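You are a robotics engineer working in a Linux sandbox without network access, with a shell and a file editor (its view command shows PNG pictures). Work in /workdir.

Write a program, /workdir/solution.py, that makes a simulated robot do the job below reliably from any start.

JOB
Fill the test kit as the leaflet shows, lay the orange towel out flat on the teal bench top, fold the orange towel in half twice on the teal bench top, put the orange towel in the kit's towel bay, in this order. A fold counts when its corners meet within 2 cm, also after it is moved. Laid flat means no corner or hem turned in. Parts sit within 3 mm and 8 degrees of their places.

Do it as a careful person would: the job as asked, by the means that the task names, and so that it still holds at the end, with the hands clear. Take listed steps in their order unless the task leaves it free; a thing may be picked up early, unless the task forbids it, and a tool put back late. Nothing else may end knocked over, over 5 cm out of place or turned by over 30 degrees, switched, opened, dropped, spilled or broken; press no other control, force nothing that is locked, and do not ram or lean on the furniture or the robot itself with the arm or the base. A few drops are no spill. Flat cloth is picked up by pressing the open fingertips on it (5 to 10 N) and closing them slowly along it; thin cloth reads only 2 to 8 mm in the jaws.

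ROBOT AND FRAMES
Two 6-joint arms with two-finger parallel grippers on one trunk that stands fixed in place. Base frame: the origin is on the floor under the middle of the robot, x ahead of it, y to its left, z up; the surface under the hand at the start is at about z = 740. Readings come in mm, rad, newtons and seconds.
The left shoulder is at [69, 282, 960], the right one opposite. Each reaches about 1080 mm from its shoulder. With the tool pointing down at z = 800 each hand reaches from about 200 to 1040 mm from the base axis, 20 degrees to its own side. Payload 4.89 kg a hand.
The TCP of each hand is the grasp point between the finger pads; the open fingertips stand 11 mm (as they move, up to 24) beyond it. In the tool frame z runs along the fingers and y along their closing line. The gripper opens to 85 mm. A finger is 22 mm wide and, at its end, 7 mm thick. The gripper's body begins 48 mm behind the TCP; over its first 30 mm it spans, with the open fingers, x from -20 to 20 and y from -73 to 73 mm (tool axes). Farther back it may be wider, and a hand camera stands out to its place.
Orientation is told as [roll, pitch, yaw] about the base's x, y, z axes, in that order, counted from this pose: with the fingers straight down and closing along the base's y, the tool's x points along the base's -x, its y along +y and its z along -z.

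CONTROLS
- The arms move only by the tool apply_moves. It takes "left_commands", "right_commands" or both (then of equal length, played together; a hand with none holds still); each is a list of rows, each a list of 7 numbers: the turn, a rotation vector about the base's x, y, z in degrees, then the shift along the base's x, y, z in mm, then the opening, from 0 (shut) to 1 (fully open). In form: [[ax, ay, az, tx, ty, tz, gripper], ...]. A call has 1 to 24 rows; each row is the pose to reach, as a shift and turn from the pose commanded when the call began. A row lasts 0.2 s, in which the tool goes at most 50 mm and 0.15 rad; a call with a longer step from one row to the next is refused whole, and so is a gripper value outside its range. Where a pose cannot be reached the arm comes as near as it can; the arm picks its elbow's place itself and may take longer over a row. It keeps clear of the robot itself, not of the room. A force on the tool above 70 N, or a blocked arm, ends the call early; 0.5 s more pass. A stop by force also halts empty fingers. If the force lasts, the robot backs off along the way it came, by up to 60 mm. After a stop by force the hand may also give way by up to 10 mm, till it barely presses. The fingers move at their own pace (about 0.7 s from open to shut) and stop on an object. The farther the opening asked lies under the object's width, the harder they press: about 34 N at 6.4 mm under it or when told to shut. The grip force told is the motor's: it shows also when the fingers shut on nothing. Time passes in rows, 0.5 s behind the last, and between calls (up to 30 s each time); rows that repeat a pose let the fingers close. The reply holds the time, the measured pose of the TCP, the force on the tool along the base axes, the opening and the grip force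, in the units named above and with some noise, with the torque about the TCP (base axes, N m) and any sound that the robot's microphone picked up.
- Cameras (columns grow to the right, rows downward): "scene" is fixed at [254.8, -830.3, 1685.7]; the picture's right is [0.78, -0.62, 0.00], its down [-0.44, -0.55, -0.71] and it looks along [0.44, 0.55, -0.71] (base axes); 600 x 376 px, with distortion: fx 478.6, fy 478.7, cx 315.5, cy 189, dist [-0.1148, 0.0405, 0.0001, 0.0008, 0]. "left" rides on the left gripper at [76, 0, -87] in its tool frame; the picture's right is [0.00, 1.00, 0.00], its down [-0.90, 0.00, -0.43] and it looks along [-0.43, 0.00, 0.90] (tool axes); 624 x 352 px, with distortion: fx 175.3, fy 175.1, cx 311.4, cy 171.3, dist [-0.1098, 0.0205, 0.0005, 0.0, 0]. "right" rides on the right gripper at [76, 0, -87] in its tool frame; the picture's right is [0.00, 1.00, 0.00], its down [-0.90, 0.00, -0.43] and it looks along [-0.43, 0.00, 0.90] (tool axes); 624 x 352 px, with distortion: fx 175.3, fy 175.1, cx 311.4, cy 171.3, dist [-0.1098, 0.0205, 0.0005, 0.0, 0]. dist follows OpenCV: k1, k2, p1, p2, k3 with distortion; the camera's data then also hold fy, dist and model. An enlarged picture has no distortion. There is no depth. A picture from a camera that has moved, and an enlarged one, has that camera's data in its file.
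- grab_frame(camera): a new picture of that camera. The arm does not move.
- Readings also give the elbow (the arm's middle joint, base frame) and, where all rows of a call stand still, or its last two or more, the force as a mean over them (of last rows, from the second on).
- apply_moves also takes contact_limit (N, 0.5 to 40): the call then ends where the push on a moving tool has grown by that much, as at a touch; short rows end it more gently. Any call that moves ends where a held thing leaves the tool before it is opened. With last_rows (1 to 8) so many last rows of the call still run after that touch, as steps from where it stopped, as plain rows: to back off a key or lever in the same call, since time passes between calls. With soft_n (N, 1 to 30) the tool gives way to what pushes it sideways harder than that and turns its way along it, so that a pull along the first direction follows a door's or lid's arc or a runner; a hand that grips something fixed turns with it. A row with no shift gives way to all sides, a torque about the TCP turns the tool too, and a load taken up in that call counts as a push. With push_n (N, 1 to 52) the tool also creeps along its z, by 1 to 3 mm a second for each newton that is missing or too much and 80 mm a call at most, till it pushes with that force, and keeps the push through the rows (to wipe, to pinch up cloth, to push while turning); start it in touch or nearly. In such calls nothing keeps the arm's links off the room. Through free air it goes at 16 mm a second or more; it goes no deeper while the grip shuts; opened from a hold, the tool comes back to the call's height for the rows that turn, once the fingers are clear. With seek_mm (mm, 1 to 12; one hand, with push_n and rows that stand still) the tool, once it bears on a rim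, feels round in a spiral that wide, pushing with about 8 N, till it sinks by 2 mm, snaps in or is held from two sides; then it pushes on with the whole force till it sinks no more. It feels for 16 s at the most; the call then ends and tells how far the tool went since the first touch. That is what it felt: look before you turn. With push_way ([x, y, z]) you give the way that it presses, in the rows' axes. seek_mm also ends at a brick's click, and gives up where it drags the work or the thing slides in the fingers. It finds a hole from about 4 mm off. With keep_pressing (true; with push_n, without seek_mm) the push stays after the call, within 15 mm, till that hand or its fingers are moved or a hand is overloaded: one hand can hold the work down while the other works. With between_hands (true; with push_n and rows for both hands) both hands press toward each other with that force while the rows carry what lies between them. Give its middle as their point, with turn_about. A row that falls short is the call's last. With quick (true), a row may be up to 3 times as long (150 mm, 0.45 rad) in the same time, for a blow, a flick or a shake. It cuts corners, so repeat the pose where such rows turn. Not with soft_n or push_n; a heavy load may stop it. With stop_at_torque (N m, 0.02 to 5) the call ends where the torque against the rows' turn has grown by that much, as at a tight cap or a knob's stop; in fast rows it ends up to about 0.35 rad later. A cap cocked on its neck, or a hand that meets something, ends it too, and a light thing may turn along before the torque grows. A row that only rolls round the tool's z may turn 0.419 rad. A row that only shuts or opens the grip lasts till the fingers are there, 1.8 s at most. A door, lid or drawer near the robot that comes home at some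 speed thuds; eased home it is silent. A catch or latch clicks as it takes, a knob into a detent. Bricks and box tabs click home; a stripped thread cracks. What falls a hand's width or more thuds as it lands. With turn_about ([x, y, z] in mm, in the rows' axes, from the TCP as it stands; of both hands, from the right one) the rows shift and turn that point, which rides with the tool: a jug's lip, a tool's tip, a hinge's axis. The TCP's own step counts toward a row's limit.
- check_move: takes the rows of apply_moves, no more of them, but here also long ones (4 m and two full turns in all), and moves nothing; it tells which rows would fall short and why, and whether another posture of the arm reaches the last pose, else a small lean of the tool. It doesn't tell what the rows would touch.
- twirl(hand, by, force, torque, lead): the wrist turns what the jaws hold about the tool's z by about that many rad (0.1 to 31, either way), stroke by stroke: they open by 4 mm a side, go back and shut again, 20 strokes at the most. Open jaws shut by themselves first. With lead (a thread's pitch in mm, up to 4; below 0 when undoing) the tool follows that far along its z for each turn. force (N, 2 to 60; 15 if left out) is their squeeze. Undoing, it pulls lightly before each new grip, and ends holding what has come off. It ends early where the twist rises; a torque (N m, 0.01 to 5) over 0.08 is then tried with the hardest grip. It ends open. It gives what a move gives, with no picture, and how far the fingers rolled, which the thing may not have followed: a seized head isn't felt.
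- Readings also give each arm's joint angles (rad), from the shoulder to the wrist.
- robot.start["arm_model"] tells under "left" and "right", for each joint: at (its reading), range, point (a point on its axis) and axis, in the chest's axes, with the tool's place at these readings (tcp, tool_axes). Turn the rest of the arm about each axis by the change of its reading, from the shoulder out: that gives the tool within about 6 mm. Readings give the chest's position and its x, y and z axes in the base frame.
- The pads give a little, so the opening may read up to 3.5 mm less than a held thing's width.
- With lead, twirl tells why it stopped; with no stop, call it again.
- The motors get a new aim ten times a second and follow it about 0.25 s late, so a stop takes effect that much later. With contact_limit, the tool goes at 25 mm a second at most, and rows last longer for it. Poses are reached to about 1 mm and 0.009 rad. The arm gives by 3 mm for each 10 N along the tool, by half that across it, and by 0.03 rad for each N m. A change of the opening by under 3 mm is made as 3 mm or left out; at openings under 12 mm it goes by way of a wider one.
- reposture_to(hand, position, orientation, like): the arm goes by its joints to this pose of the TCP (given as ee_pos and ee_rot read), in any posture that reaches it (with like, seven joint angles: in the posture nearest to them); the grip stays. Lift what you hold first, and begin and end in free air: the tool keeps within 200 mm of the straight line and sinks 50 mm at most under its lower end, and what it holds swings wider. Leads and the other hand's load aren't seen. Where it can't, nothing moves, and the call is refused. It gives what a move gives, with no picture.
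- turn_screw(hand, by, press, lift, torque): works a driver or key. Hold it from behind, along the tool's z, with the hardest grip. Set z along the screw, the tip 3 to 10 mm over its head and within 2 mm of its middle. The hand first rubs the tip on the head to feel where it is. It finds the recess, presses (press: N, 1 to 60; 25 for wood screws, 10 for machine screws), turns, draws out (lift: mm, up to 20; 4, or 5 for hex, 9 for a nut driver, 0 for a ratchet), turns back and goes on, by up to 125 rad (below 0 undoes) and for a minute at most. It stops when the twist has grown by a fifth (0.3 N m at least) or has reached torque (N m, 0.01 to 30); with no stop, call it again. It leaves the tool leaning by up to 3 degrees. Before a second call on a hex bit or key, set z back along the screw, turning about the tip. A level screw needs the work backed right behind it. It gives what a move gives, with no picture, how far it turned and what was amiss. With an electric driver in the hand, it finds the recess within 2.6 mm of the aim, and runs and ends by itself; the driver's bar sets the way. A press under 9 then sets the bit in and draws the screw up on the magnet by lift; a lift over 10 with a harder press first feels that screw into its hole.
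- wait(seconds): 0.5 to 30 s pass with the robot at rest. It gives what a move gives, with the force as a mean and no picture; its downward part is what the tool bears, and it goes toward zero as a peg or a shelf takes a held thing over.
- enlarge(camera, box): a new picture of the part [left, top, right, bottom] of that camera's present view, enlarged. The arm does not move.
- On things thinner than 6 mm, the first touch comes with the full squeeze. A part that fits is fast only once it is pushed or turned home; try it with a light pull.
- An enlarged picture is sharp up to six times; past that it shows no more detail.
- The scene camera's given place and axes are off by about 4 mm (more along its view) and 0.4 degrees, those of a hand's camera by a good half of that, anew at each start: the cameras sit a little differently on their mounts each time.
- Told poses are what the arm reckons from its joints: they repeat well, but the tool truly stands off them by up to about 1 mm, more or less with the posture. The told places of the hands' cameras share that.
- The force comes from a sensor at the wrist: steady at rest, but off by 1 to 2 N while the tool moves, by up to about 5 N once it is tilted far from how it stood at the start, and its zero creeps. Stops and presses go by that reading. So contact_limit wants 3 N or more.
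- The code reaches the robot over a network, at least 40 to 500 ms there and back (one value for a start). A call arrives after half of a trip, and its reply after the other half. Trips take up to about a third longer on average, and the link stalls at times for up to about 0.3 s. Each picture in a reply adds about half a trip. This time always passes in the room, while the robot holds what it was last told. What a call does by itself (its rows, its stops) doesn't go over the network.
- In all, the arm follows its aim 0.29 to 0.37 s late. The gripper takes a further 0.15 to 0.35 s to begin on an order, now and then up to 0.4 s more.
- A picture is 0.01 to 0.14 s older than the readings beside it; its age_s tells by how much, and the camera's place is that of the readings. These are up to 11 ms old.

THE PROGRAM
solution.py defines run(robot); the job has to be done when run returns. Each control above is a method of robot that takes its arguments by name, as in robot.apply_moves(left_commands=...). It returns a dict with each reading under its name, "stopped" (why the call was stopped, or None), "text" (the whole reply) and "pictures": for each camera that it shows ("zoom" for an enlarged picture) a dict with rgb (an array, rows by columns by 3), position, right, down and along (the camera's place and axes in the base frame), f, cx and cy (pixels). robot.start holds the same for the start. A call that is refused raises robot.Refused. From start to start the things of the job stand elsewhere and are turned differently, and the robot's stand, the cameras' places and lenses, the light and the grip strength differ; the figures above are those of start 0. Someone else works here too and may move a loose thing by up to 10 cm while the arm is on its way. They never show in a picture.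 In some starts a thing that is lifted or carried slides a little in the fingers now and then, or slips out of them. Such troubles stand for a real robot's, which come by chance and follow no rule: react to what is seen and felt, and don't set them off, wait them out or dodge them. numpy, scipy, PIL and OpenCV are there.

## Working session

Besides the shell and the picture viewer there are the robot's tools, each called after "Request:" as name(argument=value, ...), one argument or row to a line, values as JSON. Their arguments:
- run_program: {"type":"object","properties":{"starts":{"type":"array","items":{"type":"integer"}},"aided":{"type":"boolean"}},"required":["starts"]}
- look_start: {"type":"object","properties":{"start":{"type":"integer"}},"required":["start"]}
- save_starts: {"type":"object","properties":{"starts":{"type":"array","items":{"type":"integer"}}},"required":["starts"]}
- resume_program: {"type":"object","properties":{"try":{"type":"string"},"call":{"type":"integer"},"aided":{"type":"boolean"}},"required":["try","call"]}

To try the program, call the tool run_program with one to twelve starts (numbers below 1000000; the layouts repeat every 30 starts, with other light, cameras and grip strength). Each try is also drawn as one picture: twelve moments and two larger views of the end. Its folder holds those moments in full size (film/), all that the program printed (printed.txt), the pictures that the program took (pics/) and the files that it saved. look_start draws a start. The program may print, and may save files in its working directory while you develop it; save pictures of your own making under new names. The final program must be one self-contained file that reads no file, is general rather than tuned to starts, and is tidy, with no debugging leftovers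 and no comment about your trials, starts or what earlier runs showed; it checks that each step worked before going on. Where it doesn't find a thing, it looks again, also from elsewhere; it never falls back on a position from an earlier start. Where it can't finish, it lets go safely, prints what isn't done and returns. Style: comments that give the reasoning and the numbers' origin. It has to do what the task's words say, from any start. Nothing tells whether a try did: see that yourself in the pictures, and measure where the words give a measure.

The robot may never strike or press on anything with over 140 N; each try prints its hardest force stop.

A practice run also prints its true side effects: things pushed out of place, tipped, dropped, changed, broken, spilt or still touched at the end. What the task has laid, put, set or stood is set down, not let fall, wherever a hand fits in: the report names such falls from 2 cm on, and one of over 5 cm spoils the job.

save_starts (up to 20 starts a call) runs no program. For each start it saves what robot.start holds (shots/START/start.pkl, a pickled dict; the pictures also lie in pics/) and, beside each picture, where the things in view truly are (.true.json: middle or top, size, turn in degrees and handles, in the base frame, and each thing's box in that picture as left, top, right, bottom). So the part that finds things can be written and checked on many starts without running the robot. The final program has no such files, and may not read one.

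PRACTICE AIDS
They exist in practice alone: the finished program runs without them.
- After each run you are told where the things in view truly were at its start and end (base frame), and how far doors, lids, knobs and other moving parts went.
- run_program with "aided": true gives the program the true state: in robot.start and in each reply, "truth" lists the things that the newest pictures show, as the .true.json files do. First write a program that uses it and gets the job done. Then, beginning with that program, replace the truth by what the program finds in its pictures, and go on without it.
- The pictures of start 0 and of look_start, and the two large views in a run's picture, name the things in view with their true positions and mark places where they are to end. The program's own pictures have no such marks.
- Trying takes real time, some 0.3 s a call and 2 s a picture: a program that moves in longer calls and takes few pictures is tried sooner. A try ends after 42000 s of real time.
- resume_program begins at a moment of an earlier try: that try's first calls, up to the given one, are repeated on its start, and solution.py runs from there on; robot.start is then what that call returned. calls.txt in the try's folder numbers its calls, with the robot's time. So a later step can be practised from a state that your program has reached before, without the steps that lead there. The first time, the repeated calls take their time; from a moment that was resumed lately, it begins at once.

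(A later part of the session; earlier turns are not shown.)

```bash
cd /workdir && cat src/20_vision.py src/30_kit_vision.py
```

```text
# ---------------------------------------------------------------- cameras

TEAL = np.array([78.0, 130.0, 128.0])   # the bench colour that every picture is balanced to
WIDE = [112, 0, 512, 226]               # boxes to enlarge: all of the view above the fingers,
MIDDLE = [162, 20, 462, 190]            # the stretch straight under the camera,
CLOSE = [207, 100, 417, 218]            # and the stretch under the fingers


class View:
    """One picture with its geometry. mount is the camera's error: shift (mm) and turn (rad) in its own axes."""

    def __init__(self, picture, mount, gain=1.0):
        self.rgb = np.clip(picture["rgb"] * gain, 0, 255).astype(np.uint8)
        self.told_place = np.array(picture["position"], float)
        self.told_axes = np.array([picture["right"], picture["down"], picture["along"]], float)
        self.focal = picture["f"]
        self.centre = np.array([picture["cx"], picture["cy"]], float)
        self.remount(mount)

    def remount(self, mount):
        self.place = self.told_place + mount[:3] @ self.told_axes
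        self.axes = Rotation.from_rotvec(mount[3:]).as_matrix() @ self.told_axes

    def pixels(self, points):
        local = (np.asarray(points, float) - self.place) @ self.axes.T
        return local[..., :2] / np.maximum(local[..., 2:], 1e-3) * self.focal + self.centre

    def rays(self, pixels):
        return at((np.asarray(pixels, float) - self.centre) / self.focal, 1.0) @ self.axes

    def on_plane(self, pixels, z):
        rays = self.rays(pixels)
        return (self.place + rays * ((z - self.place[2]) / rays[..., 2])[..., None])[..., :2]

    def shows(self, points, margin=2):
        pixels = self.pixels(points)
        return ((pixels > margin) & (pixels < np.array(self.rgb.shape[1::-1]) - 1 - margin)).all(-1)

    def sample(self, field, points):
        pixels = self.pixels(points)
        return ndimage.map_coordinates(field, [pixels[..., 1], pixels[..., 0]], order=1, mode="nearest")


class Plan:
    """A view redrawn to scale on a level plane: columns run along x, rows along y."""

    def __init__(self, view, low, high, z, grain):
        self.low, self.grain, self.z = np.asarray(low, float), grain, z
        grid = at(np.stack(np.meshgrid(np.arange(low[0], high[0], grain), np.arange(low[1], high[1], grain)), -1), z)
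        pixels = view.pixels(grid).astype(np.float32)
        self.seen = view.shows(grid, 0)
        self.rgb = cv2.remap(view.rgb, pixels[..., 0], pixels[..., 1], cv2.INTER_LINEAR)

    def point(self, cell):
        return self.low + np.asarray(cell, float) * self.grain

    def cell(self, point):
        return (np.asarray(point, float)[..., :2] - self.low) / self.grain

    def disc(self, diameter):
        size = int(diameter / self.grain) | 1
        return cv2.getStructuringElement(cv2.MORPH_ELLIPSE, (size, size))

    def sample(self, field, points):
        cells = self.cell(points)
        return ndimage.map_coordinates(field, [cells[..., 1], cells[..., 0]], order=1, mode="nearest")


# Hue (OpenCV's 0..180), least saturation and least brightness. Measured hues: orange 11, brass 21,
# yellow 28, teal 90; the limits lie half way between neighbours.
COLOURS = {"teal": (76, 104, 58, 25), "orange": (3, 16, 95, 35), "brass": (17, 24, 75, 60),
           "yellow": (25, 37, 100, 100)}


def coloured(rgb, name):
    low, high, saturation, brightness = COLOURS[name]
    return cv2.inRange(cv2.cvtColor(rgb, cv2.COLOR_RGB2HSV), (low, saturation, brightness), (high, 255, 255)) // 255


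def warmth(rgb):
    """Red minus blue: high on brass, yellow and orange, about zero on grey, negative on the bench."""
    return rgb[..., 0].astype(np.float32) - rgb[..., 2]


def whiteness(rgb):
    return rgb.min(-1).astype(np.float32)


def circle(radius, count=48):
    return radius * heading(np.arange(count) * 360.0 / count).T


def rim_pixels(view, field, centre, radius, z, span):
    """Where the field rises most steeply, going outward across an expected circle."""
    radii = radius + np.linspace(-span, span, 41)
    points = at(centre + circle(1.0)[:, None] * radii[:, None], z)
    points = points[view.shows(points).all(1)]
    slope = ndimage.gaussian_filter1d(view.sample(field, points), max(1.0, 8.0 / span), axis=1, order=1)
    return view.pixels(points[np.arange(len(points)), slope.argmax(1)])


def fit_circle(view, field, centre, radius, z, spans, keep=None):
    """Centre of a level circle of known size, and the share of its rim that agrees."""
    share = 0.0
    for span in spans:
        points = view.on_plane(rim_pixels(view, field, centre, radius, z, span), z)
        if keep is not None:
            points = points[keep(points - centre)]
        if len(points) < 12:
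            return centre, 0.0
        fit = least_squares(lambda c: np.linalg.norm(points - c, axis=1) - radius, centre, loss="cauchy", f_scale=0.4)
        centre, share = fit.x, float(np.mean(np.abs(fit.fun) < 0.8))
    return centre, share


class Eyes:
    """The hand cameras, each with its own colour balance and mount error."""

    def __init__(self, robot):
        self.robot = robot
        self.mount = {h: np.zeros(6) for h in HANDS}
        self.gain = {h: np.ones(3) for h in HANDS}

    def look(self, hand, box):
        picture = self.robot.enlarge(camera=hand, box=box)["pictures"]["zoom"]
        bench = picture["rgb"][coloured(picture["rgb"], "teal") > 0]
        if len(bench) > 0.25 * picture["rgb"][..., 0].size:
            self.gain[hand] = TEAL / np.median(bench[::7], axis=0)
        return View(picture, self.mount[hand], self.gain[hand])


# ---------------------------------------------------------------- the kit and its parts

# Heights were felt with the arm, sizes measured in calibrated pictures. The case's frame has its origin in
# the green pocket, with x toward the towel bay.
FOAM = BENCH + 24
POCKET_FLOOR = BENCH + 12
CASE_OUTLINE = ((-93, -108), (235, 108))
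FOAM_OUTLINE = ((-88, -103), (39, 103))
BAY_MIDDLE = np.array([135.0, 0.0])

# kind: height, outer radius, width where it is gripped
PARTS = {"red": (30, 26, 52), "green": (30, 26, 52), "blue": (30, 26, 52),
         "large": (32, 16, 22.5), "medium": (32, 13.5, 18.9), "small": (32, 11, 15.1),
         "coupling": (36, 10, 19.5)}
GAUGES = ("red", "green", "blue")
ADAPTERS = ("large", "medium", "small")

# In the leaflet's order: kind, place in the case, radius of the pocket.
POCKETS = [("red", (0, -68), 26.6), ("green", (0, 0), 26.6), ("blue", (0, 68), 26.6),
           ("large", (-65, -82), 16.7), ("medium", (-65, -15), 14.2), ("small", (-65, 52), 11.75),
           ("coupling", (-65, -48), 9.75), ("coupling", (-65, 18), 9.75), ("coupling", (-65, 84), 9.75)]

DIAL_RADIUS, DIAL_HEIGHT = 21.7, 29.0
NEEDLE_ANGLE = 135.0     # of the resting needle when the dial reads upright from the front of the case
HEXAGON_ANGLE = 90.0     # the leaflet shows the adapters' corners pointing along the row


class Case:
    def __init__(self, origin, yaw):
        self.origin, self.yaw = np.asarray(origin, float), float(yaw)

    def point(self, local):
        return self.origin + turned(local, self.yaw)

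    def covers(self, point, margin=0.0):
        local = turned(point - self.origin, -self.yaw)
        return bool((local > np.array(CASE_OUTLINE[0]) - margin).all()
                    and (local < np.array(CASE_OUTLINE[1]) + margin).all())


def find_case(view):
    """Matches the case's drawing (pale foam with dark pockets, bench all round it) to a view from high up."""
    plan = Plan(view, view.place[:2] - (380, 620), view.place[:2] + (480, 620), FOAM, 3.0)
    hsv = cv2.cvtColor(plan.rgb, cv2.COLOR_RGB2HSV)
    foam = ((hsv[..., 1] < 45) & (hsv[..., 2] > 105) & (hsv[..., 2] < 200)).astype(np.float32)
    teal = np.where(plan.seen, coloured(plan.rgb, "teal"), 0.5).astype(np.float32)
    offsets = np.stack(np.meshgrid(np.arange(-60, 100), np.arange(-80, 80)), -1) * plan.grain

    def within(local, outline, margin=0):
        return ((local > np.array(outline[0]) - margin) & (local < np.array(outline[1]) + margin)).all(-1)

    def contrast(field, plus, minus):
        kernel = (plus / plus.sum() - minus / minus.sum()).astype(np.float32)
        return cv2.filter2D(field, -1, kernel, anchor=(60, 80), borderType=cv2.BORDER_REPLICATE)

    def match(yaw):
        local = turned(offsets, -yaw)
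        holes = np.any([np.linalg.norm(local - place, axis=-1) < radius for _, place, radius in POCKETS], axis=0)
        block = within(local, FOAM_OUTLINE)
        walls = within(local, FOAM_OUTLINE, 7) & ~block
        box = within(local, CASE_OUTLINE)
        score = (contrast(foam, block & ~holes, holes | walls)
                 + contrast(teal, within(local, CASE_OUTLINE, 24) & ~box, box))
        _, best, _, cell = cv2.minMaxLoc(score)
        return best, yaw, cell

    rough = max(match(yaw) for yaw in range(-28, 29, 7))[1]
    score, yaw, cell = max(match(rough + change) for change in (-3, -1.5, 0, 1.5, 3))
    return Case(plan.point(cell), yaw) if score > 0.9 else None


def pocket_rims(view, case, numbers, span):
    field = whiteness(view.rgb)
    return [(n, rim_pixels(view, field, case.point(POCKETS[n][1]), POCKETS[n][2], FOAM, span)) for n in numbers]


def rim_errors(view, case, rims):
    errors = [np.linalg.norm(view.on_plane(pixels, FOAM) - case.point(POCKETS[n][1]), axis=1) - POCKETS[n][2]
              for n, pixels in rims]
    # Blur makes all dark holes look smaller alike.
    pooled = np.concatenate(errors)
    shrink = np.clip(pooled, -1.5, 1.0).mean() if len(pooled) else 0.0
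    return [e - shrink for e in errors]


def refine_case(view, case, empty, spans=(6, 2.5)):
    """Fits the case to the rims of its empty pockets; also gives the share of each rim that agrees."""
    for span in spans:
        rims = pocket_rims(view, case, empty, span)
        before = case.yaw

        def errors(q):
            # With one pocket left the yaw is not observable, so it is held lightly where it was.
            return np.concatenate(rim_errors(view, Case(q[:2], q[2]), rims) + [[0.3 * (q[2] - before)]])

        q = np.array([*case.origin, case.yaw])
        for scale in (span / 3, 0.4):
            q = least_squares(errors, q, loss="cauchy", f_scale=scale).x
        case = Case(q[:2], q[2])
    return case, {n: np.sum(np.abs(e) < 0.8) / 48 for n, e in zip(empty, rim_errors(view, case, rims))}


def fit_mount(views, case):
    """The camera's mount error that makes all views of the empty pockets agree, and the case's place.

    The pockets leave only 0.75 mm a side while the mount is off by several mm. Views from opposite wrist
    angles separate the mount's shift from the case's place, and the pockets' spacing fixes the height.
    """
    everything = range(len(POCKETS))
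    rims = [pocket_rims(view, refine_case(view, case, everything, (7, 3))[0], everything, 2.0) for view in views]
    spread = np.array([3, 3, 3, 0.005, 0.005, 0.005])

    def errors(q):
        found = [0.3 * q[:6]]
        for view, seen in zip(views, rims):
            view.remount(q[:6] * spread)
            # A far view has coarser pixels and counts for less.
            found += [e * 200 / (view.place[2] - FOAM) for e in rim_errors(view, Case(q[6:8], q[8]), seen)]
        return np.concatenate(found)

    fit = least_squares(errors, [0] * 6 + [*case.origin, case.yaw], loss="soft_l1", f_scale=0.4)
    errors(fit.x)
    return fit.x[:6] * spread, Case(fit.x[6:8], fit.x[8]), float(np.median(np.abs(fit.fun)))


class Part:
    """A part standing with its foot at the height base; turn is its needle's or hexagon's angle, if known."""

    def __init__(self, kind, place, base=BENCH, turn=None):
        self.kind, self.place, self.base, self.turn = kind, np.asarray(place, float), base, turn
        self.height, self.radius, self.width = PARTS[kind]


def family(kind):
    """Adapters are told apart for sure only from close by."""
    return "adapter" if kind in ADAPTERS else kind


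def adapter_outline(view, part, turn, plan):
    """The adapter's silhouette: a hexagon 12 mm high under a slightly tapering stub."""
    hexagon = part.place + turned(circle(part.radius, 6), turn)
    stub = [at(part.place + circle(part.width / 2 + grow, 20), part.base + z) for grow, z in ((0.3, 12), (-0.5, 32))]
    mask = np.zeros(plan.seen.shape, np.uint8)
    for solid in ([at(hexagon, part.base), at(hexagon, part.base + 12)], stub):
        cells = plan.cell(view.on_plane(view.pixels(np.vstack(solid)), plan.z))
        cv2.fillConvexPoly(mask, cv2.convexHull(np.round(cells * 16).astype(np.int32)), 1, shift=4)
    return mask


def filled(mask):
    return ndimage.binary_fill_holes(mask).astype(np.uint8)


def spot_parts(view, low, high, base=BENCH):
    """The parts in a stretch of the view, each to within a few mm."""
    plan = Plan(view, low, high, base + 30, 1.0)
    parts = []
    white = ((whiteness(plan.rgb) > 165) & plan.seen).astype(np.float32)
    distance = np.linalg.norm(np.mgrid[-27:28, -27:28], axis=0)
    face, ring = distance < 19, (distance > 23) & (distance < 26)
    dial = cv2.filter2D(white, -1, (face / face.sum() - ring / ring.sum()).astype(np.float32))
    for _ in range(6):
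        _, score, _, cell = cv2.minMaxLoc(dial)
        if score < 0.45:
            break
        cv2.circle(dial, cell, 40, 0, -1)
        place = plan.point(cell)
        tint = [np.median(plan.sample(plan.rgb[..., c].astype(float), place + circle(24.5))) for c in range(3)]
        if np.ptp(tint) > 18 and max(tint) - np.median(tint) > 10:
            parts.append(Part(GAUGES[int(np.argmax(tint))], place, base))

    teal = coloured(plan.rgb, "teal")
    for colour, middle in (("yellow", 28), ("brass", 13)):
        mask = filled(cv2.morphologyEx(coloured(plan.rgb, colour), cv2.MORPH_CLOSE, plan.disc(3)))
        count, labels, stats, centres = cv2.connectedComponentsWithStats(
            cv2.morphologyEx(mask, cv2.MORPH_OPEN, plan.disc(9)))
        for n in range(1, count):
            area = stats[n, cv2.CC_STAT_AREA]
            if not 130 < area < 1700:
                continue
            # The leaflet's drawings and the floor's markings have the same colours, but no bench round them.
            if base == BENCH and plan.sample(teal, plan.point(centres[n]) + circle(26)).mean() < 0.25:
                continue
            place = view.on_plane(view.pixels(at(plan.point(centres[n]), plan.z)), base + middle)
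            if colour == "yellow":
                parts.append(Part("coupling", place, base))
            else:
                # Blur thins the mask by about a tenth of its area.
                parts.append(min((Part(kind, place, base) for kind in ADAPTERS),
                                 key=lambda p: abs(0.9 * adapter_outline(view, p, 0, plan).sum() - area)))
    return parts


def needle_angle(view, place, z):
    redness = view.rgb[..., 0] - view.rgb[..., 1:].mean(-1)
    spokes = at(place + circle(1.0, 180)[:, None] * np.arange(4, 15)[:, None], z)
    tint = ndimage.gaussian_filter1d(view.sample(redness, spokes).mean(1), 1.5, mode="wrap")
    return 2.0 * tint.argmax() if tint.max() - np.median(tint) > 5 else None


def measure_part(view, rough):
    """A part's exact place, size and turn from a close view; None unless it stands there upright."""
    top = rough.base + rough.height
    if rough.kind in GAUGES:
        z = rough.base + DIAL_HEIGHT
        place, share = fit_circle(view, -whiteness(view.rgb), rough.place, DIAL_RADIUS, z, (4, 2))
        return Part(rough.kind, place, rough.base, needle_angle(view, place, z)) if share > 0.6 else None
    if rough.kind == "coupling":
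        # Only on the side away from the camera does the cap's top edge stand against the background.
        away = unit(rough.place - view.place[:2])
        place, share = fit_circle(view, -warmth(view.rgb), rough.place, 9.4, top, (6, 2.5),
                                  keep=lambda offsets: offsets @ away > -1)
        return Part("coupling", place, rough.base) if share > 0.6 else None

    plan = Plan(view, rough.place - 40, rough.place + 40, top, 0.4)
    brass = cv2.morphologyEx((warmth(plan.rgb) > 22).astype(np.uint8), cv2.MORPH_OPEN, plan.disc(1.2))
    count, _, stats, centres = cv2.connectedComponentsWithStats(filled(brass) - brass)
    bores = [(plan.point(centres[n]), np.sqrt(stats[n, cv2.CC_STAT_AREA] / np.pi) * plan.grain)
             for n in range(1, count)]
    bores = [(place, radius) for place, radius in bores if 2 < radius < 7 and np.linalg.norm(place - rough.place) < 12]
    if not bores:
        return None
    place = min(bores, key=lambda bore: np.linalg.norm(bore[0] - rough.place))[0]
    # Other warm things beside it would spoil the match, so only the largest outline's surroundings count.
    near = cv2.dilate(adapter_outline(view, Part("large", place, rough.base), 0, plan), plan.disc(7))
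    brass = filled(brass) & near & (1 - coloured(plan.rgb, "orange"))

    def overlap(kind, turn):
        outline = adapter_outline(view, Part(kind, place, rough.base), turn, plan)
        return (outline & brass).sum() / (outline | brass).sum(), kind, turn

    share, kind, turn = max(overlap(kind, turn) for kind in ADAPTERS for turn in range(0, 60, 10))
    share, kind, turn = max(overlap(kind, turn + change) for change in range(-8, 9, 2))
    return Part(kind, place, rough.base, turn) if share > 0.75 else None
```

```bash
cd /workdir && cat src/40_kit.py
```

```text
# ---------------------------------------------------------------- filling the kit

CLEAR = 1050.0     # a TCP this high passes over the leaflet (265 mm tall)
OVERLAP = 13.0     # parts are held by this much of their top, so the fingers stay above the case's rim
CAMERA_ARM = 76.0  # the camera rides this far behind the TCP
# Places to search from. From the first the camera takes in most of what the right hand can reach.
LOOKOUTS = [(540, -250, 1130), (450, -420, 1130), (650, -330, 1180), (540, -50, 1130)]


def finger_room(place, yaw, opening, obstacles):
    """Least gap between the two fingers (22 mm wide, 7 thick) and the obstacles, given as (place, radius)."""
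    room = 99.0
    for centre, radius in obstacles:
        along, across = np.abs(turned(centre - place, -yaw))
        room = min(room, np.hypot(max(along - 11, 0), max(abs(across - opening / 2 - 3.5) - 3.5, 0)) - radius)
    return room


class Kit:
    """The right hand fills the case, pocket by pocket."""

    def __init__(self, arms, eyes):
        self.arms, self.eyes = arms, eyes
        self.case = None
        self.loose = []
        self.empty = list(range(len(POCKETS)))

    def go(self, *goals, **settings):
        return self.arms.move(right=list(goals), **settings)

    def look(self, box):
        return self.eyes.look("right", box)

    def rise_to(self, position, opening=None):
        """Up first where the hand is low, so that it never sweeps over the parts or into the leaflet."""
        self.go((self.arms.above("right", 880), None, None), (np.array(position, float), facing(), opening))

    def locate_case(self, opening=FULL_OPENING):
        for lookout in LOOKOUTS:
            self.rise_to(lookout, opening)
            view = self.look(WIDE)
            case = find_case(view)
            if case is not None:
                self.case = refine_case(view, case, self.empty)[0] if len(self.empty) > 2 else case
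                return view
        raise Unfinished("the kit's case is not to be seen")

    def calibrate(self):
        for _ in range(3):
            views = [self.locate_case()]
            middle = at(self.case.point((-28, 0)), FOAM + 110)
            self.go((middle, facing(-60), None))
            for yaw in (-90, 90):
                self.go((None, facing(yaw), None))
                views.append(self.look([152, 50, 472, 230]))
            mount, case, error = fit_mount(views, self.case)
            # The views disagree when the case was moved between them.
            if error < 0.35 and np.abs(mount[:3]).max() < 9:
                self.eyes.mount["right"], self.case = mount, case
                return
        raise Unfinished("the views of the case do not agree")

    def survey(self, wanted):
        """Lists the loose parts, looking from several places until one of the wanted family shows."""
        for offset in ((150, 290), (230, 180), (120, 460), (150, 0)):
            self.rise_to(at(self.case.origin + offset, 1130), FULL_OPENING)
            view = self.look([142, 0, 482, 202] if offset == (150, 290) else WIDE)
            self.loose = [p for p in spot_parts(view, view.place[:2] - (220, 480), view.place[:2] + (320, 480))
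                          if not self.case.covers(p.place)]
            if any(family(p.kind) == wanted for p in self.loose):
                return
        raise Unfinished(f"no {wanted} part is to be seen on the bench")

    def neighbours(self, part):
        return [(p.place, p.radius) for p in self.loose if np.linalg.norm(p.place - part.place) > 12]

    def choose_yaws(self, part, number):
        """Wrist angles for taking the part and for setting it in, such that it ends turned as the leaflet shows."""
        seated = [(self.case.point(place), PARTS[kind][2] / 2) for n, (kind, place, _) in enumerate(POCKETS)
                  if n not in self.empty]
        pocket = self.case.point(POCKETS[number][1])
        yaws = np.arange(-120, 121, 2.0)
        taking = np.array([min(finger_room(part.place, y, part.width + 12, self.neighbours(part)), 8) for y in yaws])
        setting = np.array([min(finger_room(pocket, y, part.width + 7, seated), 5) for y in yaws])
        # Room for the fingers comes first, then the part's turn, then the least turning of the wrist. Beside
        # the leaflet, the gripper's wide side and the camera are kept from pointing at it.
        far = part.place[0] - self.case.origin[0] > 220
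        cost = (np.abs(yaws - self.arms.yaw("right")) + 2 * far * np.maximum(np.abs(yaws) - 50, 0) - 150 * taking)
        cost = cost[:, None] - 150 * setting + np.abs(yaws - yaws[:, None]) + 0.3 * np.abs(yaws)
        if part.turn is not None:
            goal, period = (NEEDLE_ANGLE, 360) if part.kind in GAUGES else (HEXAGON_ANGLE, 60)
            miss = np.abs(wrapped(part.turn + yaws - yaws[:, None] - goal - self.case.yaw, period))
            cost = cost + np.minimum(100 * np.maximum(miss - 1, 0), 900)
        take, put = np.unravel_index(cost.argmin(), cost.shape)
        return yaws[take], yaws[put]

    def approach(self, kind):
        """Hovers over a loose part of that kind and measures it there, since it may have been moved."""
        for _ in range(6):
            if not any(family(p.kind) == family(kind) for p in self.loose):
                self.survey(family(kind))
            rough = min((p for p in self.loose if family(p.kind) == family(kind)),
                        key=lambda p: (p.kind != kind, np.linalg.norm(p.place - self.case.origin)))
            self.go((at(rough.place, BENCH + 105), facing(np.clip(self.arms.yaw("right"), -50, 50)), rough.width + 12))
            view = self.look(CLOSE)
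            near = [p for p in spot_parts(view, rough.place - 130, rough.place + 130) if not self.case.covers(p.place)]
            self.loose = near + [p for p in self.loose if p is not rough
                                 and all(np.linalg.norm(p.place - q.place) > 15 for q in near)]
            same = [p for p in near if family(p.kind) == family(kind)]
            found = min(same, key=lambda p: np.linalg.norm(p.place - rough.place), default=None)
            if found is None:
                self.loose = []
            elif np.linalg.norm(found.place - rough.place) < 25:
                part = measure_part(view, found)
                if part is not None:
                    self.loose[self.loose.index(found)] = part
                    return part
        raise Unfinished(f"no upright {kind} part could be found")

    def take(self, part, yaw):
        """Grips the part and returns the TCP's height over its foot, or None if it was not gripped."""
        hold = part.height - OVERLAP + tip_length(part.width)
        over = at(part.place, part.base + hold + OVERLAP + 9)
        legs = [(None, facing(yaw), None)] if abs(yaw - self.arms.yaw("right")) > 20 else []
        self.go(*legs, (over, facing(yaw), part.width + 12))
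        blocked = self.go((at(part.place, part.base + hold), None, None), options={"contact_limit": 5})
        if not blocked:
            self.arms.grip(right=0)
            if abs(self.arms.width("right") - part.width) < 2.5:
                return hold
        self.go((None, None, part.width + 14))
        self.go((self.arms.above("right", part.base + 105), None, None))
        return None

    def holding(self, part):
        return self.arms.width("right") > part.width - 4

    def aim_at_pocket(self, part, number, yaw, hold):
        """Carries the part to the case and measures the pocket's place there; False if the part is lost."""
        # The seated parts stand up to 48 mm over the bench.
        height = BENCH + 53 + hold
        for _ in range(3):
            # Stopping short of the pocket keeps the part out of the camera's line to it.
            post = self.case.point(POCKETS[number][1]) + heading(yaw) * (POCKETS[number][2] + part.radius + 12)
            self.go((self.arms.above("right", height), None, None), (at(post, height), facing(yaw), None))
            if not self.holding(part):
                return False
            view = self.look([187, 50, 437, 236])
            case, shares = refine_case(view, self.case, self.empty)
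            if shares[number] > 0.6:
                self.case = case
                return True
            self.locate_case(opening=None)
        raise Unfinished(f"the pocket for the {part.kind} part is not to be seen")

    def insert(self, part, number, hold):
        """Lowers the held part into its pocket; True if it went down to the pocket's floor."""
        pocket = self.case.point(POCKETS[number][1])
        self.go((at(pocket, self.arms.aim["right"][0][2]), None, None), (at(pocket, FOAM + hold + 7), None, None))
        if not self.holding(part):
            return False
        # The arm stops up to a millimetre off its aim, more than the pocket allows; the way down makes up for it.
        miss = (self.arms.aim["right"][0] - self.arms.position("right"))[:2]
        self.go((at(pocket + miss, POCKET_FLOOR + hold - 3), None, None), step=4, options={"contact_limit": 4})
        if self.arms.position("right")[2] - hold > POCKET_FLOOR + 5 and self.holding(part):
            self.go(*[(None, None, None)] * 3, options={"push_n": 6, "seek_mm": 4})
        return self.arms.position("right")[2] - hold < POCKET_FLOOR + 5 and self.holding(part)

    def release(self, part, height):
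        self.arms.grip(right=part.width + 7)
        self.go((self.arms.above("right", height), None, None))

    def is_seated(self, kind, number):
        """A part left on the foam or on a slant shows its top well off the pocket's middle."""
        view = self.look(CLOSE)
        pocket = self.case.point(POCKETS[number][1])
        part = measure_part(view, Part(kind, pocket, POCKET_FLOOR))
        return part is not None and np.linalg.norm(part.place - pocket) < 3

    def fill(self):
        self.calibrate()
        for _ in range(len(POCKETS) + 10):
            if not self.empty:
                return
            part = self.approach(POCKETS[self.empty[0]][0])
            number = next((n for n in self.empty if POCKETS[n][0] == part.kind), None)
            if number is None:
                self.loose = []
                continue
            take_yaw, put_yaw = self.choose_yaws(part, number)
            hold = self.take(part, take_yaw)
            if hold is None:
                continue
            self.loose.remove(part)
            if not self.aim_at_pocket(part, number, put_yaw, hold):
                self.go((self.arms.above("right", 880), None, FULL_OPENING))
                self.look(WIDE)
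                self.loose = []
                continue
            self.insert(part, number, hold)
            self.release(part, POCKET_FLOOR + 100)
            self.is_seated(part.kind, number)
            self.empty.remove(number)
        raise Unfinished("the kit is not full")
```

```bash
cd /workdir && cat src/50_towel_vision.py
```

```text
# ---------------------------------------------------------------- seeing the towel

SIDE = 300.0     # of the square towel


class Tip:
    """A corner of the outline. sides point away from it; blunt is how far the cloth stays short of it."""

    def __init__(self, place, sides, blunt, index, real=True):
        self.place, self.sides, self.blunt, self.index, self.real = place, sides, blunt, index, real
        self.angle = abs(wrapped(angle_of(sides[0]) - angle_of(sides[1])))
        self.square = abs(self.angle - 90) < 14 and blunt < 3.5


class Edge:
    """The stretch of outline from one tip to another; bulge and dent are how far it leaves their chord."""

    def __init__(self, shape, first, second):
        self.tips = first, second
        chord = second.place - first.place
        self.length, self.middle = np.linalg.norm(chord), (first.place + second.place) / 2
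        self.outward = turned(unit(chord), 90)
        path = shape.along(first.index, np.arange((second.index - first.index) % len(shape.outline)))
        offsets = (path - self.middle) @ self.outward
        self.bulge, self.dent = max(offsets.max(), 0), max(-offsets.min(), 0)


def fit_line(points):
    """A point on the best line and its direction, from the first points toward the last."""
    middle = points.mean(0)
    direction = np.linalg.svd(points - middle, full_matrices=False)[2][0]
    return middle, direction * np.sign(direction @ (points[-1] - points[0]))


def cross(a, b):
    return a[..., 0] * b[..., 1] - a[..., 1] * b[..., 0]


def meet(first, second):
    (p, u), (q, v) = first, second
    return p + u * cross(q - p, v) / (cross(u, v) or 1e-9)


class Shape:
    """The towel's outline from above, clockwise, with a point for each mm of its length."""

    def __init__(self, plan, mask):
        self.plan, self.mask = plan, mask
        self.share = mask.sum() * plan.grain ** 2 / SIDE ** 2
        self.middle = plan.point(np.argwhere(mask).mean(0)[::-1])
        self.whole = bool(plan.seen[cv2.dilate(mask, plan.disc(7)) > 0].all())
        ring = plan.point(max(cv2.findContours(mask, cv2.RETR_EXTERNAL, cv2.CHAIN_APPROX_NONE)[0], key=len)[:, 0])
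        ring = ndimage.gaussian_filter1d(ring, 1.0, axis=0, mode="wrap")
        run = np.concatenate([[0], np.cumsum(np.linalg.norm(np.diff(ring, axis=0), axis=1))])
        self.outline = np.stack([np.interp(np.arange(run[-1]), run, ring[:, k]) for k in (0, 1)], -1)
        self.tips = self.find_tips()
        # Flat terry changes its brightness by under 1 % a mm; creases do by 2 % and more.
        inner = cv2.erode(mask, plan.disc(7)).astype(np.float32)
        shade = cv2.GaussianBlur(np.log(plan.rgb.sum(-1, dtype=np.float32) + 10) * inner, (0, 0), 2)
        shade /= np.maximum(cv2.GaussianBlur(inner, (0, 0), 2), 1e-3)
        self.creases = ((np.hypot(*np.gradient(shade)) * inner > 0.015) | (mask == 0)).astype(np.float32)

    def along(self, index, steps):
        return self.outline[(index + np.asarray(steps)) % len(self.outline)]

    def find_tips(self):
        back, ahead = (np.roll(self.outline, steps, 0) - self.outline for steps in (14, -14))
        bend = 180 - np.degrees(np.arctan2(cross(back, ahead), (back * ahead).sum(1))) % 360
        tips = []
        for index in np.flatnonzero((bend > 35) & (bend == ndimage.maximum_filter1d(bend, 25, mode="wrap"))):
            lines = [fit_line(self.along(index, way * np.arange(5, 24))) for way in (-1, 1)]
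            sharp = abs(cross(lines[0][1], lines[1][1])) > 0.3
            place = meet(*lines) if sharp else self.outline[index]
            blunt = np.linalg.norm(self.along(index, np.arange(-8, 9)) - place, axis=1).min()
            tips.append(Tip(place if blunt < 6 else self.outline[index], [u for _, u in lines], blunt, index))
        return tips

    def roughness(self, place, closing):
        """The share of the strip that a pinch gathers there which is creased or bare."""
        lengthwise, crosswise = np.meshgrid(np.arange(-28, 29, 2), np.arange(-8, 9, 2))
        strip = place + turned(np.stack([lengthwise, crosswise], -1), closing)
        return float(self.plan.sample(self.creases, strip).mean())

    def hem_end(self, corner, way):
        """The farthest place, going one way from a corner, up to which the outline may be a single smooth hem."""
        free = min((way * (tip.index - corner.index) - 1) % len(self.outline) for tip in self.tips)
        for length in range(min(free - 15, 280), 175, -10):
            direction = fit_line(self.along(corner.index, way * np.arange(length - 40, length)))[1]
            place, inward = self.along(corner.index, way * length), turned(direction, -90 * way)
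            if self.roughness(place - 15 * direction + 37 * inward, angle_of(inward)) < 0.04:
                return Tip(place, [-direction, inward], 0.0, corner.index + way * length, real=False)
        return None

    def edges(self):
        pairs = [(a, b) for a in self.tips for b in self.tips if a is not b]
        pairs += [(tip, self.hem_end(tip, way))[::way] for tip in self.tips if tip.square for way in (1, -1)]
        return [Edge(self, a, b) for a, b in pairs if a and b]

    def seat(self, point, closing, reach, breadth=10.0):
        """The place nearest to the point where a strip that long and broad each way lies on the cloth."""
        size = int(np.hypot(reach, breadth) / self.plan.grain) + 1
        offsets = np.stack(np.meshgrid(*[np.arange(-size, size + 1) * self.plan.grain] * 2), -1)
        footprint = (np.abs(offsets @ closing) <= reach) & (np.abs(cross(offsets, closing)) <= breadth)
        places = self.plan.point(np.argwhere(cv2.erode(self.mask, footprint.astype(np.uint8)))[:, ::-1])
        return places[np.linalg.norm(places - point, axis=1).argmin()] if len(places) else self.middle


class Quad:
    """The four straight sides that fit a shape best. Side k runs clockwise from corner k to corner k + 1."""

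    def __init__(self, shape):
        turn = cv2.minAreaRect(shape.outline.astype(np.float32))[2]
        ends = [(shape.outline @ heading(turn + 45 - 90 * k)).argmax() for k in range(5)]
        paths = [shape.along(a, np.arange(max((b - a) % len(shape.outline), 20))) for a, b in zip(ends, ends[1:])]
        lines = [fit_line(path[len(path) // 7:-(len(path) // 7)]) for path in paths]
        self.corners = np.array([meet(lines[k - 1], lines[k]) for k in range(4)])
        self.middles = (self.corners + np.roll(self.corners, -1, 0)) / 2
        self.lengths = np.linalg.norm(self.corners - np.roll(self.corners, -1, 0), axis=1)
        self.outward = np.array([turned(direction, 90) for _, direction in lines])
        # How far the cloth stays short of each corner, and how far any side leaves its line.
        self.blunt = np.array([np.linalg.norm(shape.outline - corner, axis=1).min() for corner in self.corners])
        self.ragged = max(np.abs(cross(path[12:-12] - point, direction)).max(initial=0)
                          for path, (point, direction) in zip(paths, lines))

    def measures(self, length, breadth, slack):
        """Whether it is a neat rectangle of that size. Laid-out cloth is up to 4 % shorter than taut cloth."""
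        wanted = np.roll([length, breadth] * 2, self.lengths[:2].argmax())
        return (np.all(self.lengths > 0.96 * wanted - slack) and np.all(self.lengths < wanted + 3 + slack)
                and self.ragged < 4 + slack)


def orange_mask(rgb):
    """This ratio is 0.1 where a pixel is half bench and half towel, and holds in shadows and sheen too."""
    red, green = rgb[..., 0].astype(np.float32), rgb[..., 1]
    return (red - green > 0.1 * (red + green) + 2).astype(np.uint8)


def find_towel(view, z=BENCH + 2):
    """The largest orange patch in the view, or None."""
    plan = Plan(view, view.place[:2] - 520, view.place[:2] + 520, z, 1.0)
    mask = orange_mask(plan.rgb) & plan.seen
    count, labels = cv2.connectedComponents(cv2.morphologyEx(mask, cv2.MORPH_OPEN, plan.disc(3)))
    orange = np.bincount(labels[coloured(plan.rgb, "orange") > 0], minlength=count + 1)
    orange[0] = 0
    return Shape(plan, filled(labels == orange.argmax())) if orange.max() > 2500 else None


def find_bench_edge(view, direction):
    """The x of the bench's front edge (direction 180) or the y of its left edge (90); None if it is not in view."""
    axis, sign = (0, -1) if direction == 180 else (1, 1)
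    plan = Plan(view, view.place[:2] - (300, 330), view.place[:2] + (300, 330), BENCH, 2.0)
    teal = cv2.morphologyEx(coloured(plan.rgb, "teal") & plan.seen, cv2.MORPH_OPEN, plan.disc(11))
    # Each row runs from outside of the bench inward.
    teal, seen = (teal, plan.seen) if axis == 0 else (teal.T[:, ::-1], plan.seen.T[:, ::-1])
    first = teal.argmax(1)
    rows = np.flatnonzero(teal.any(1) & (first > 4) & seen[np.arange(len(first)), first - 4])
    if len(rows) < 40:
        return None
    # Where the towel covers the edge the teal begins later, never earlier.
    depth = (np.percentile(first[rows], 15) - 0.5) * plan.grain
    return float(plan.low[axis] + (depth if sign < 0 else (teal.shape[1] - 1) * plan.grain - depth))
```

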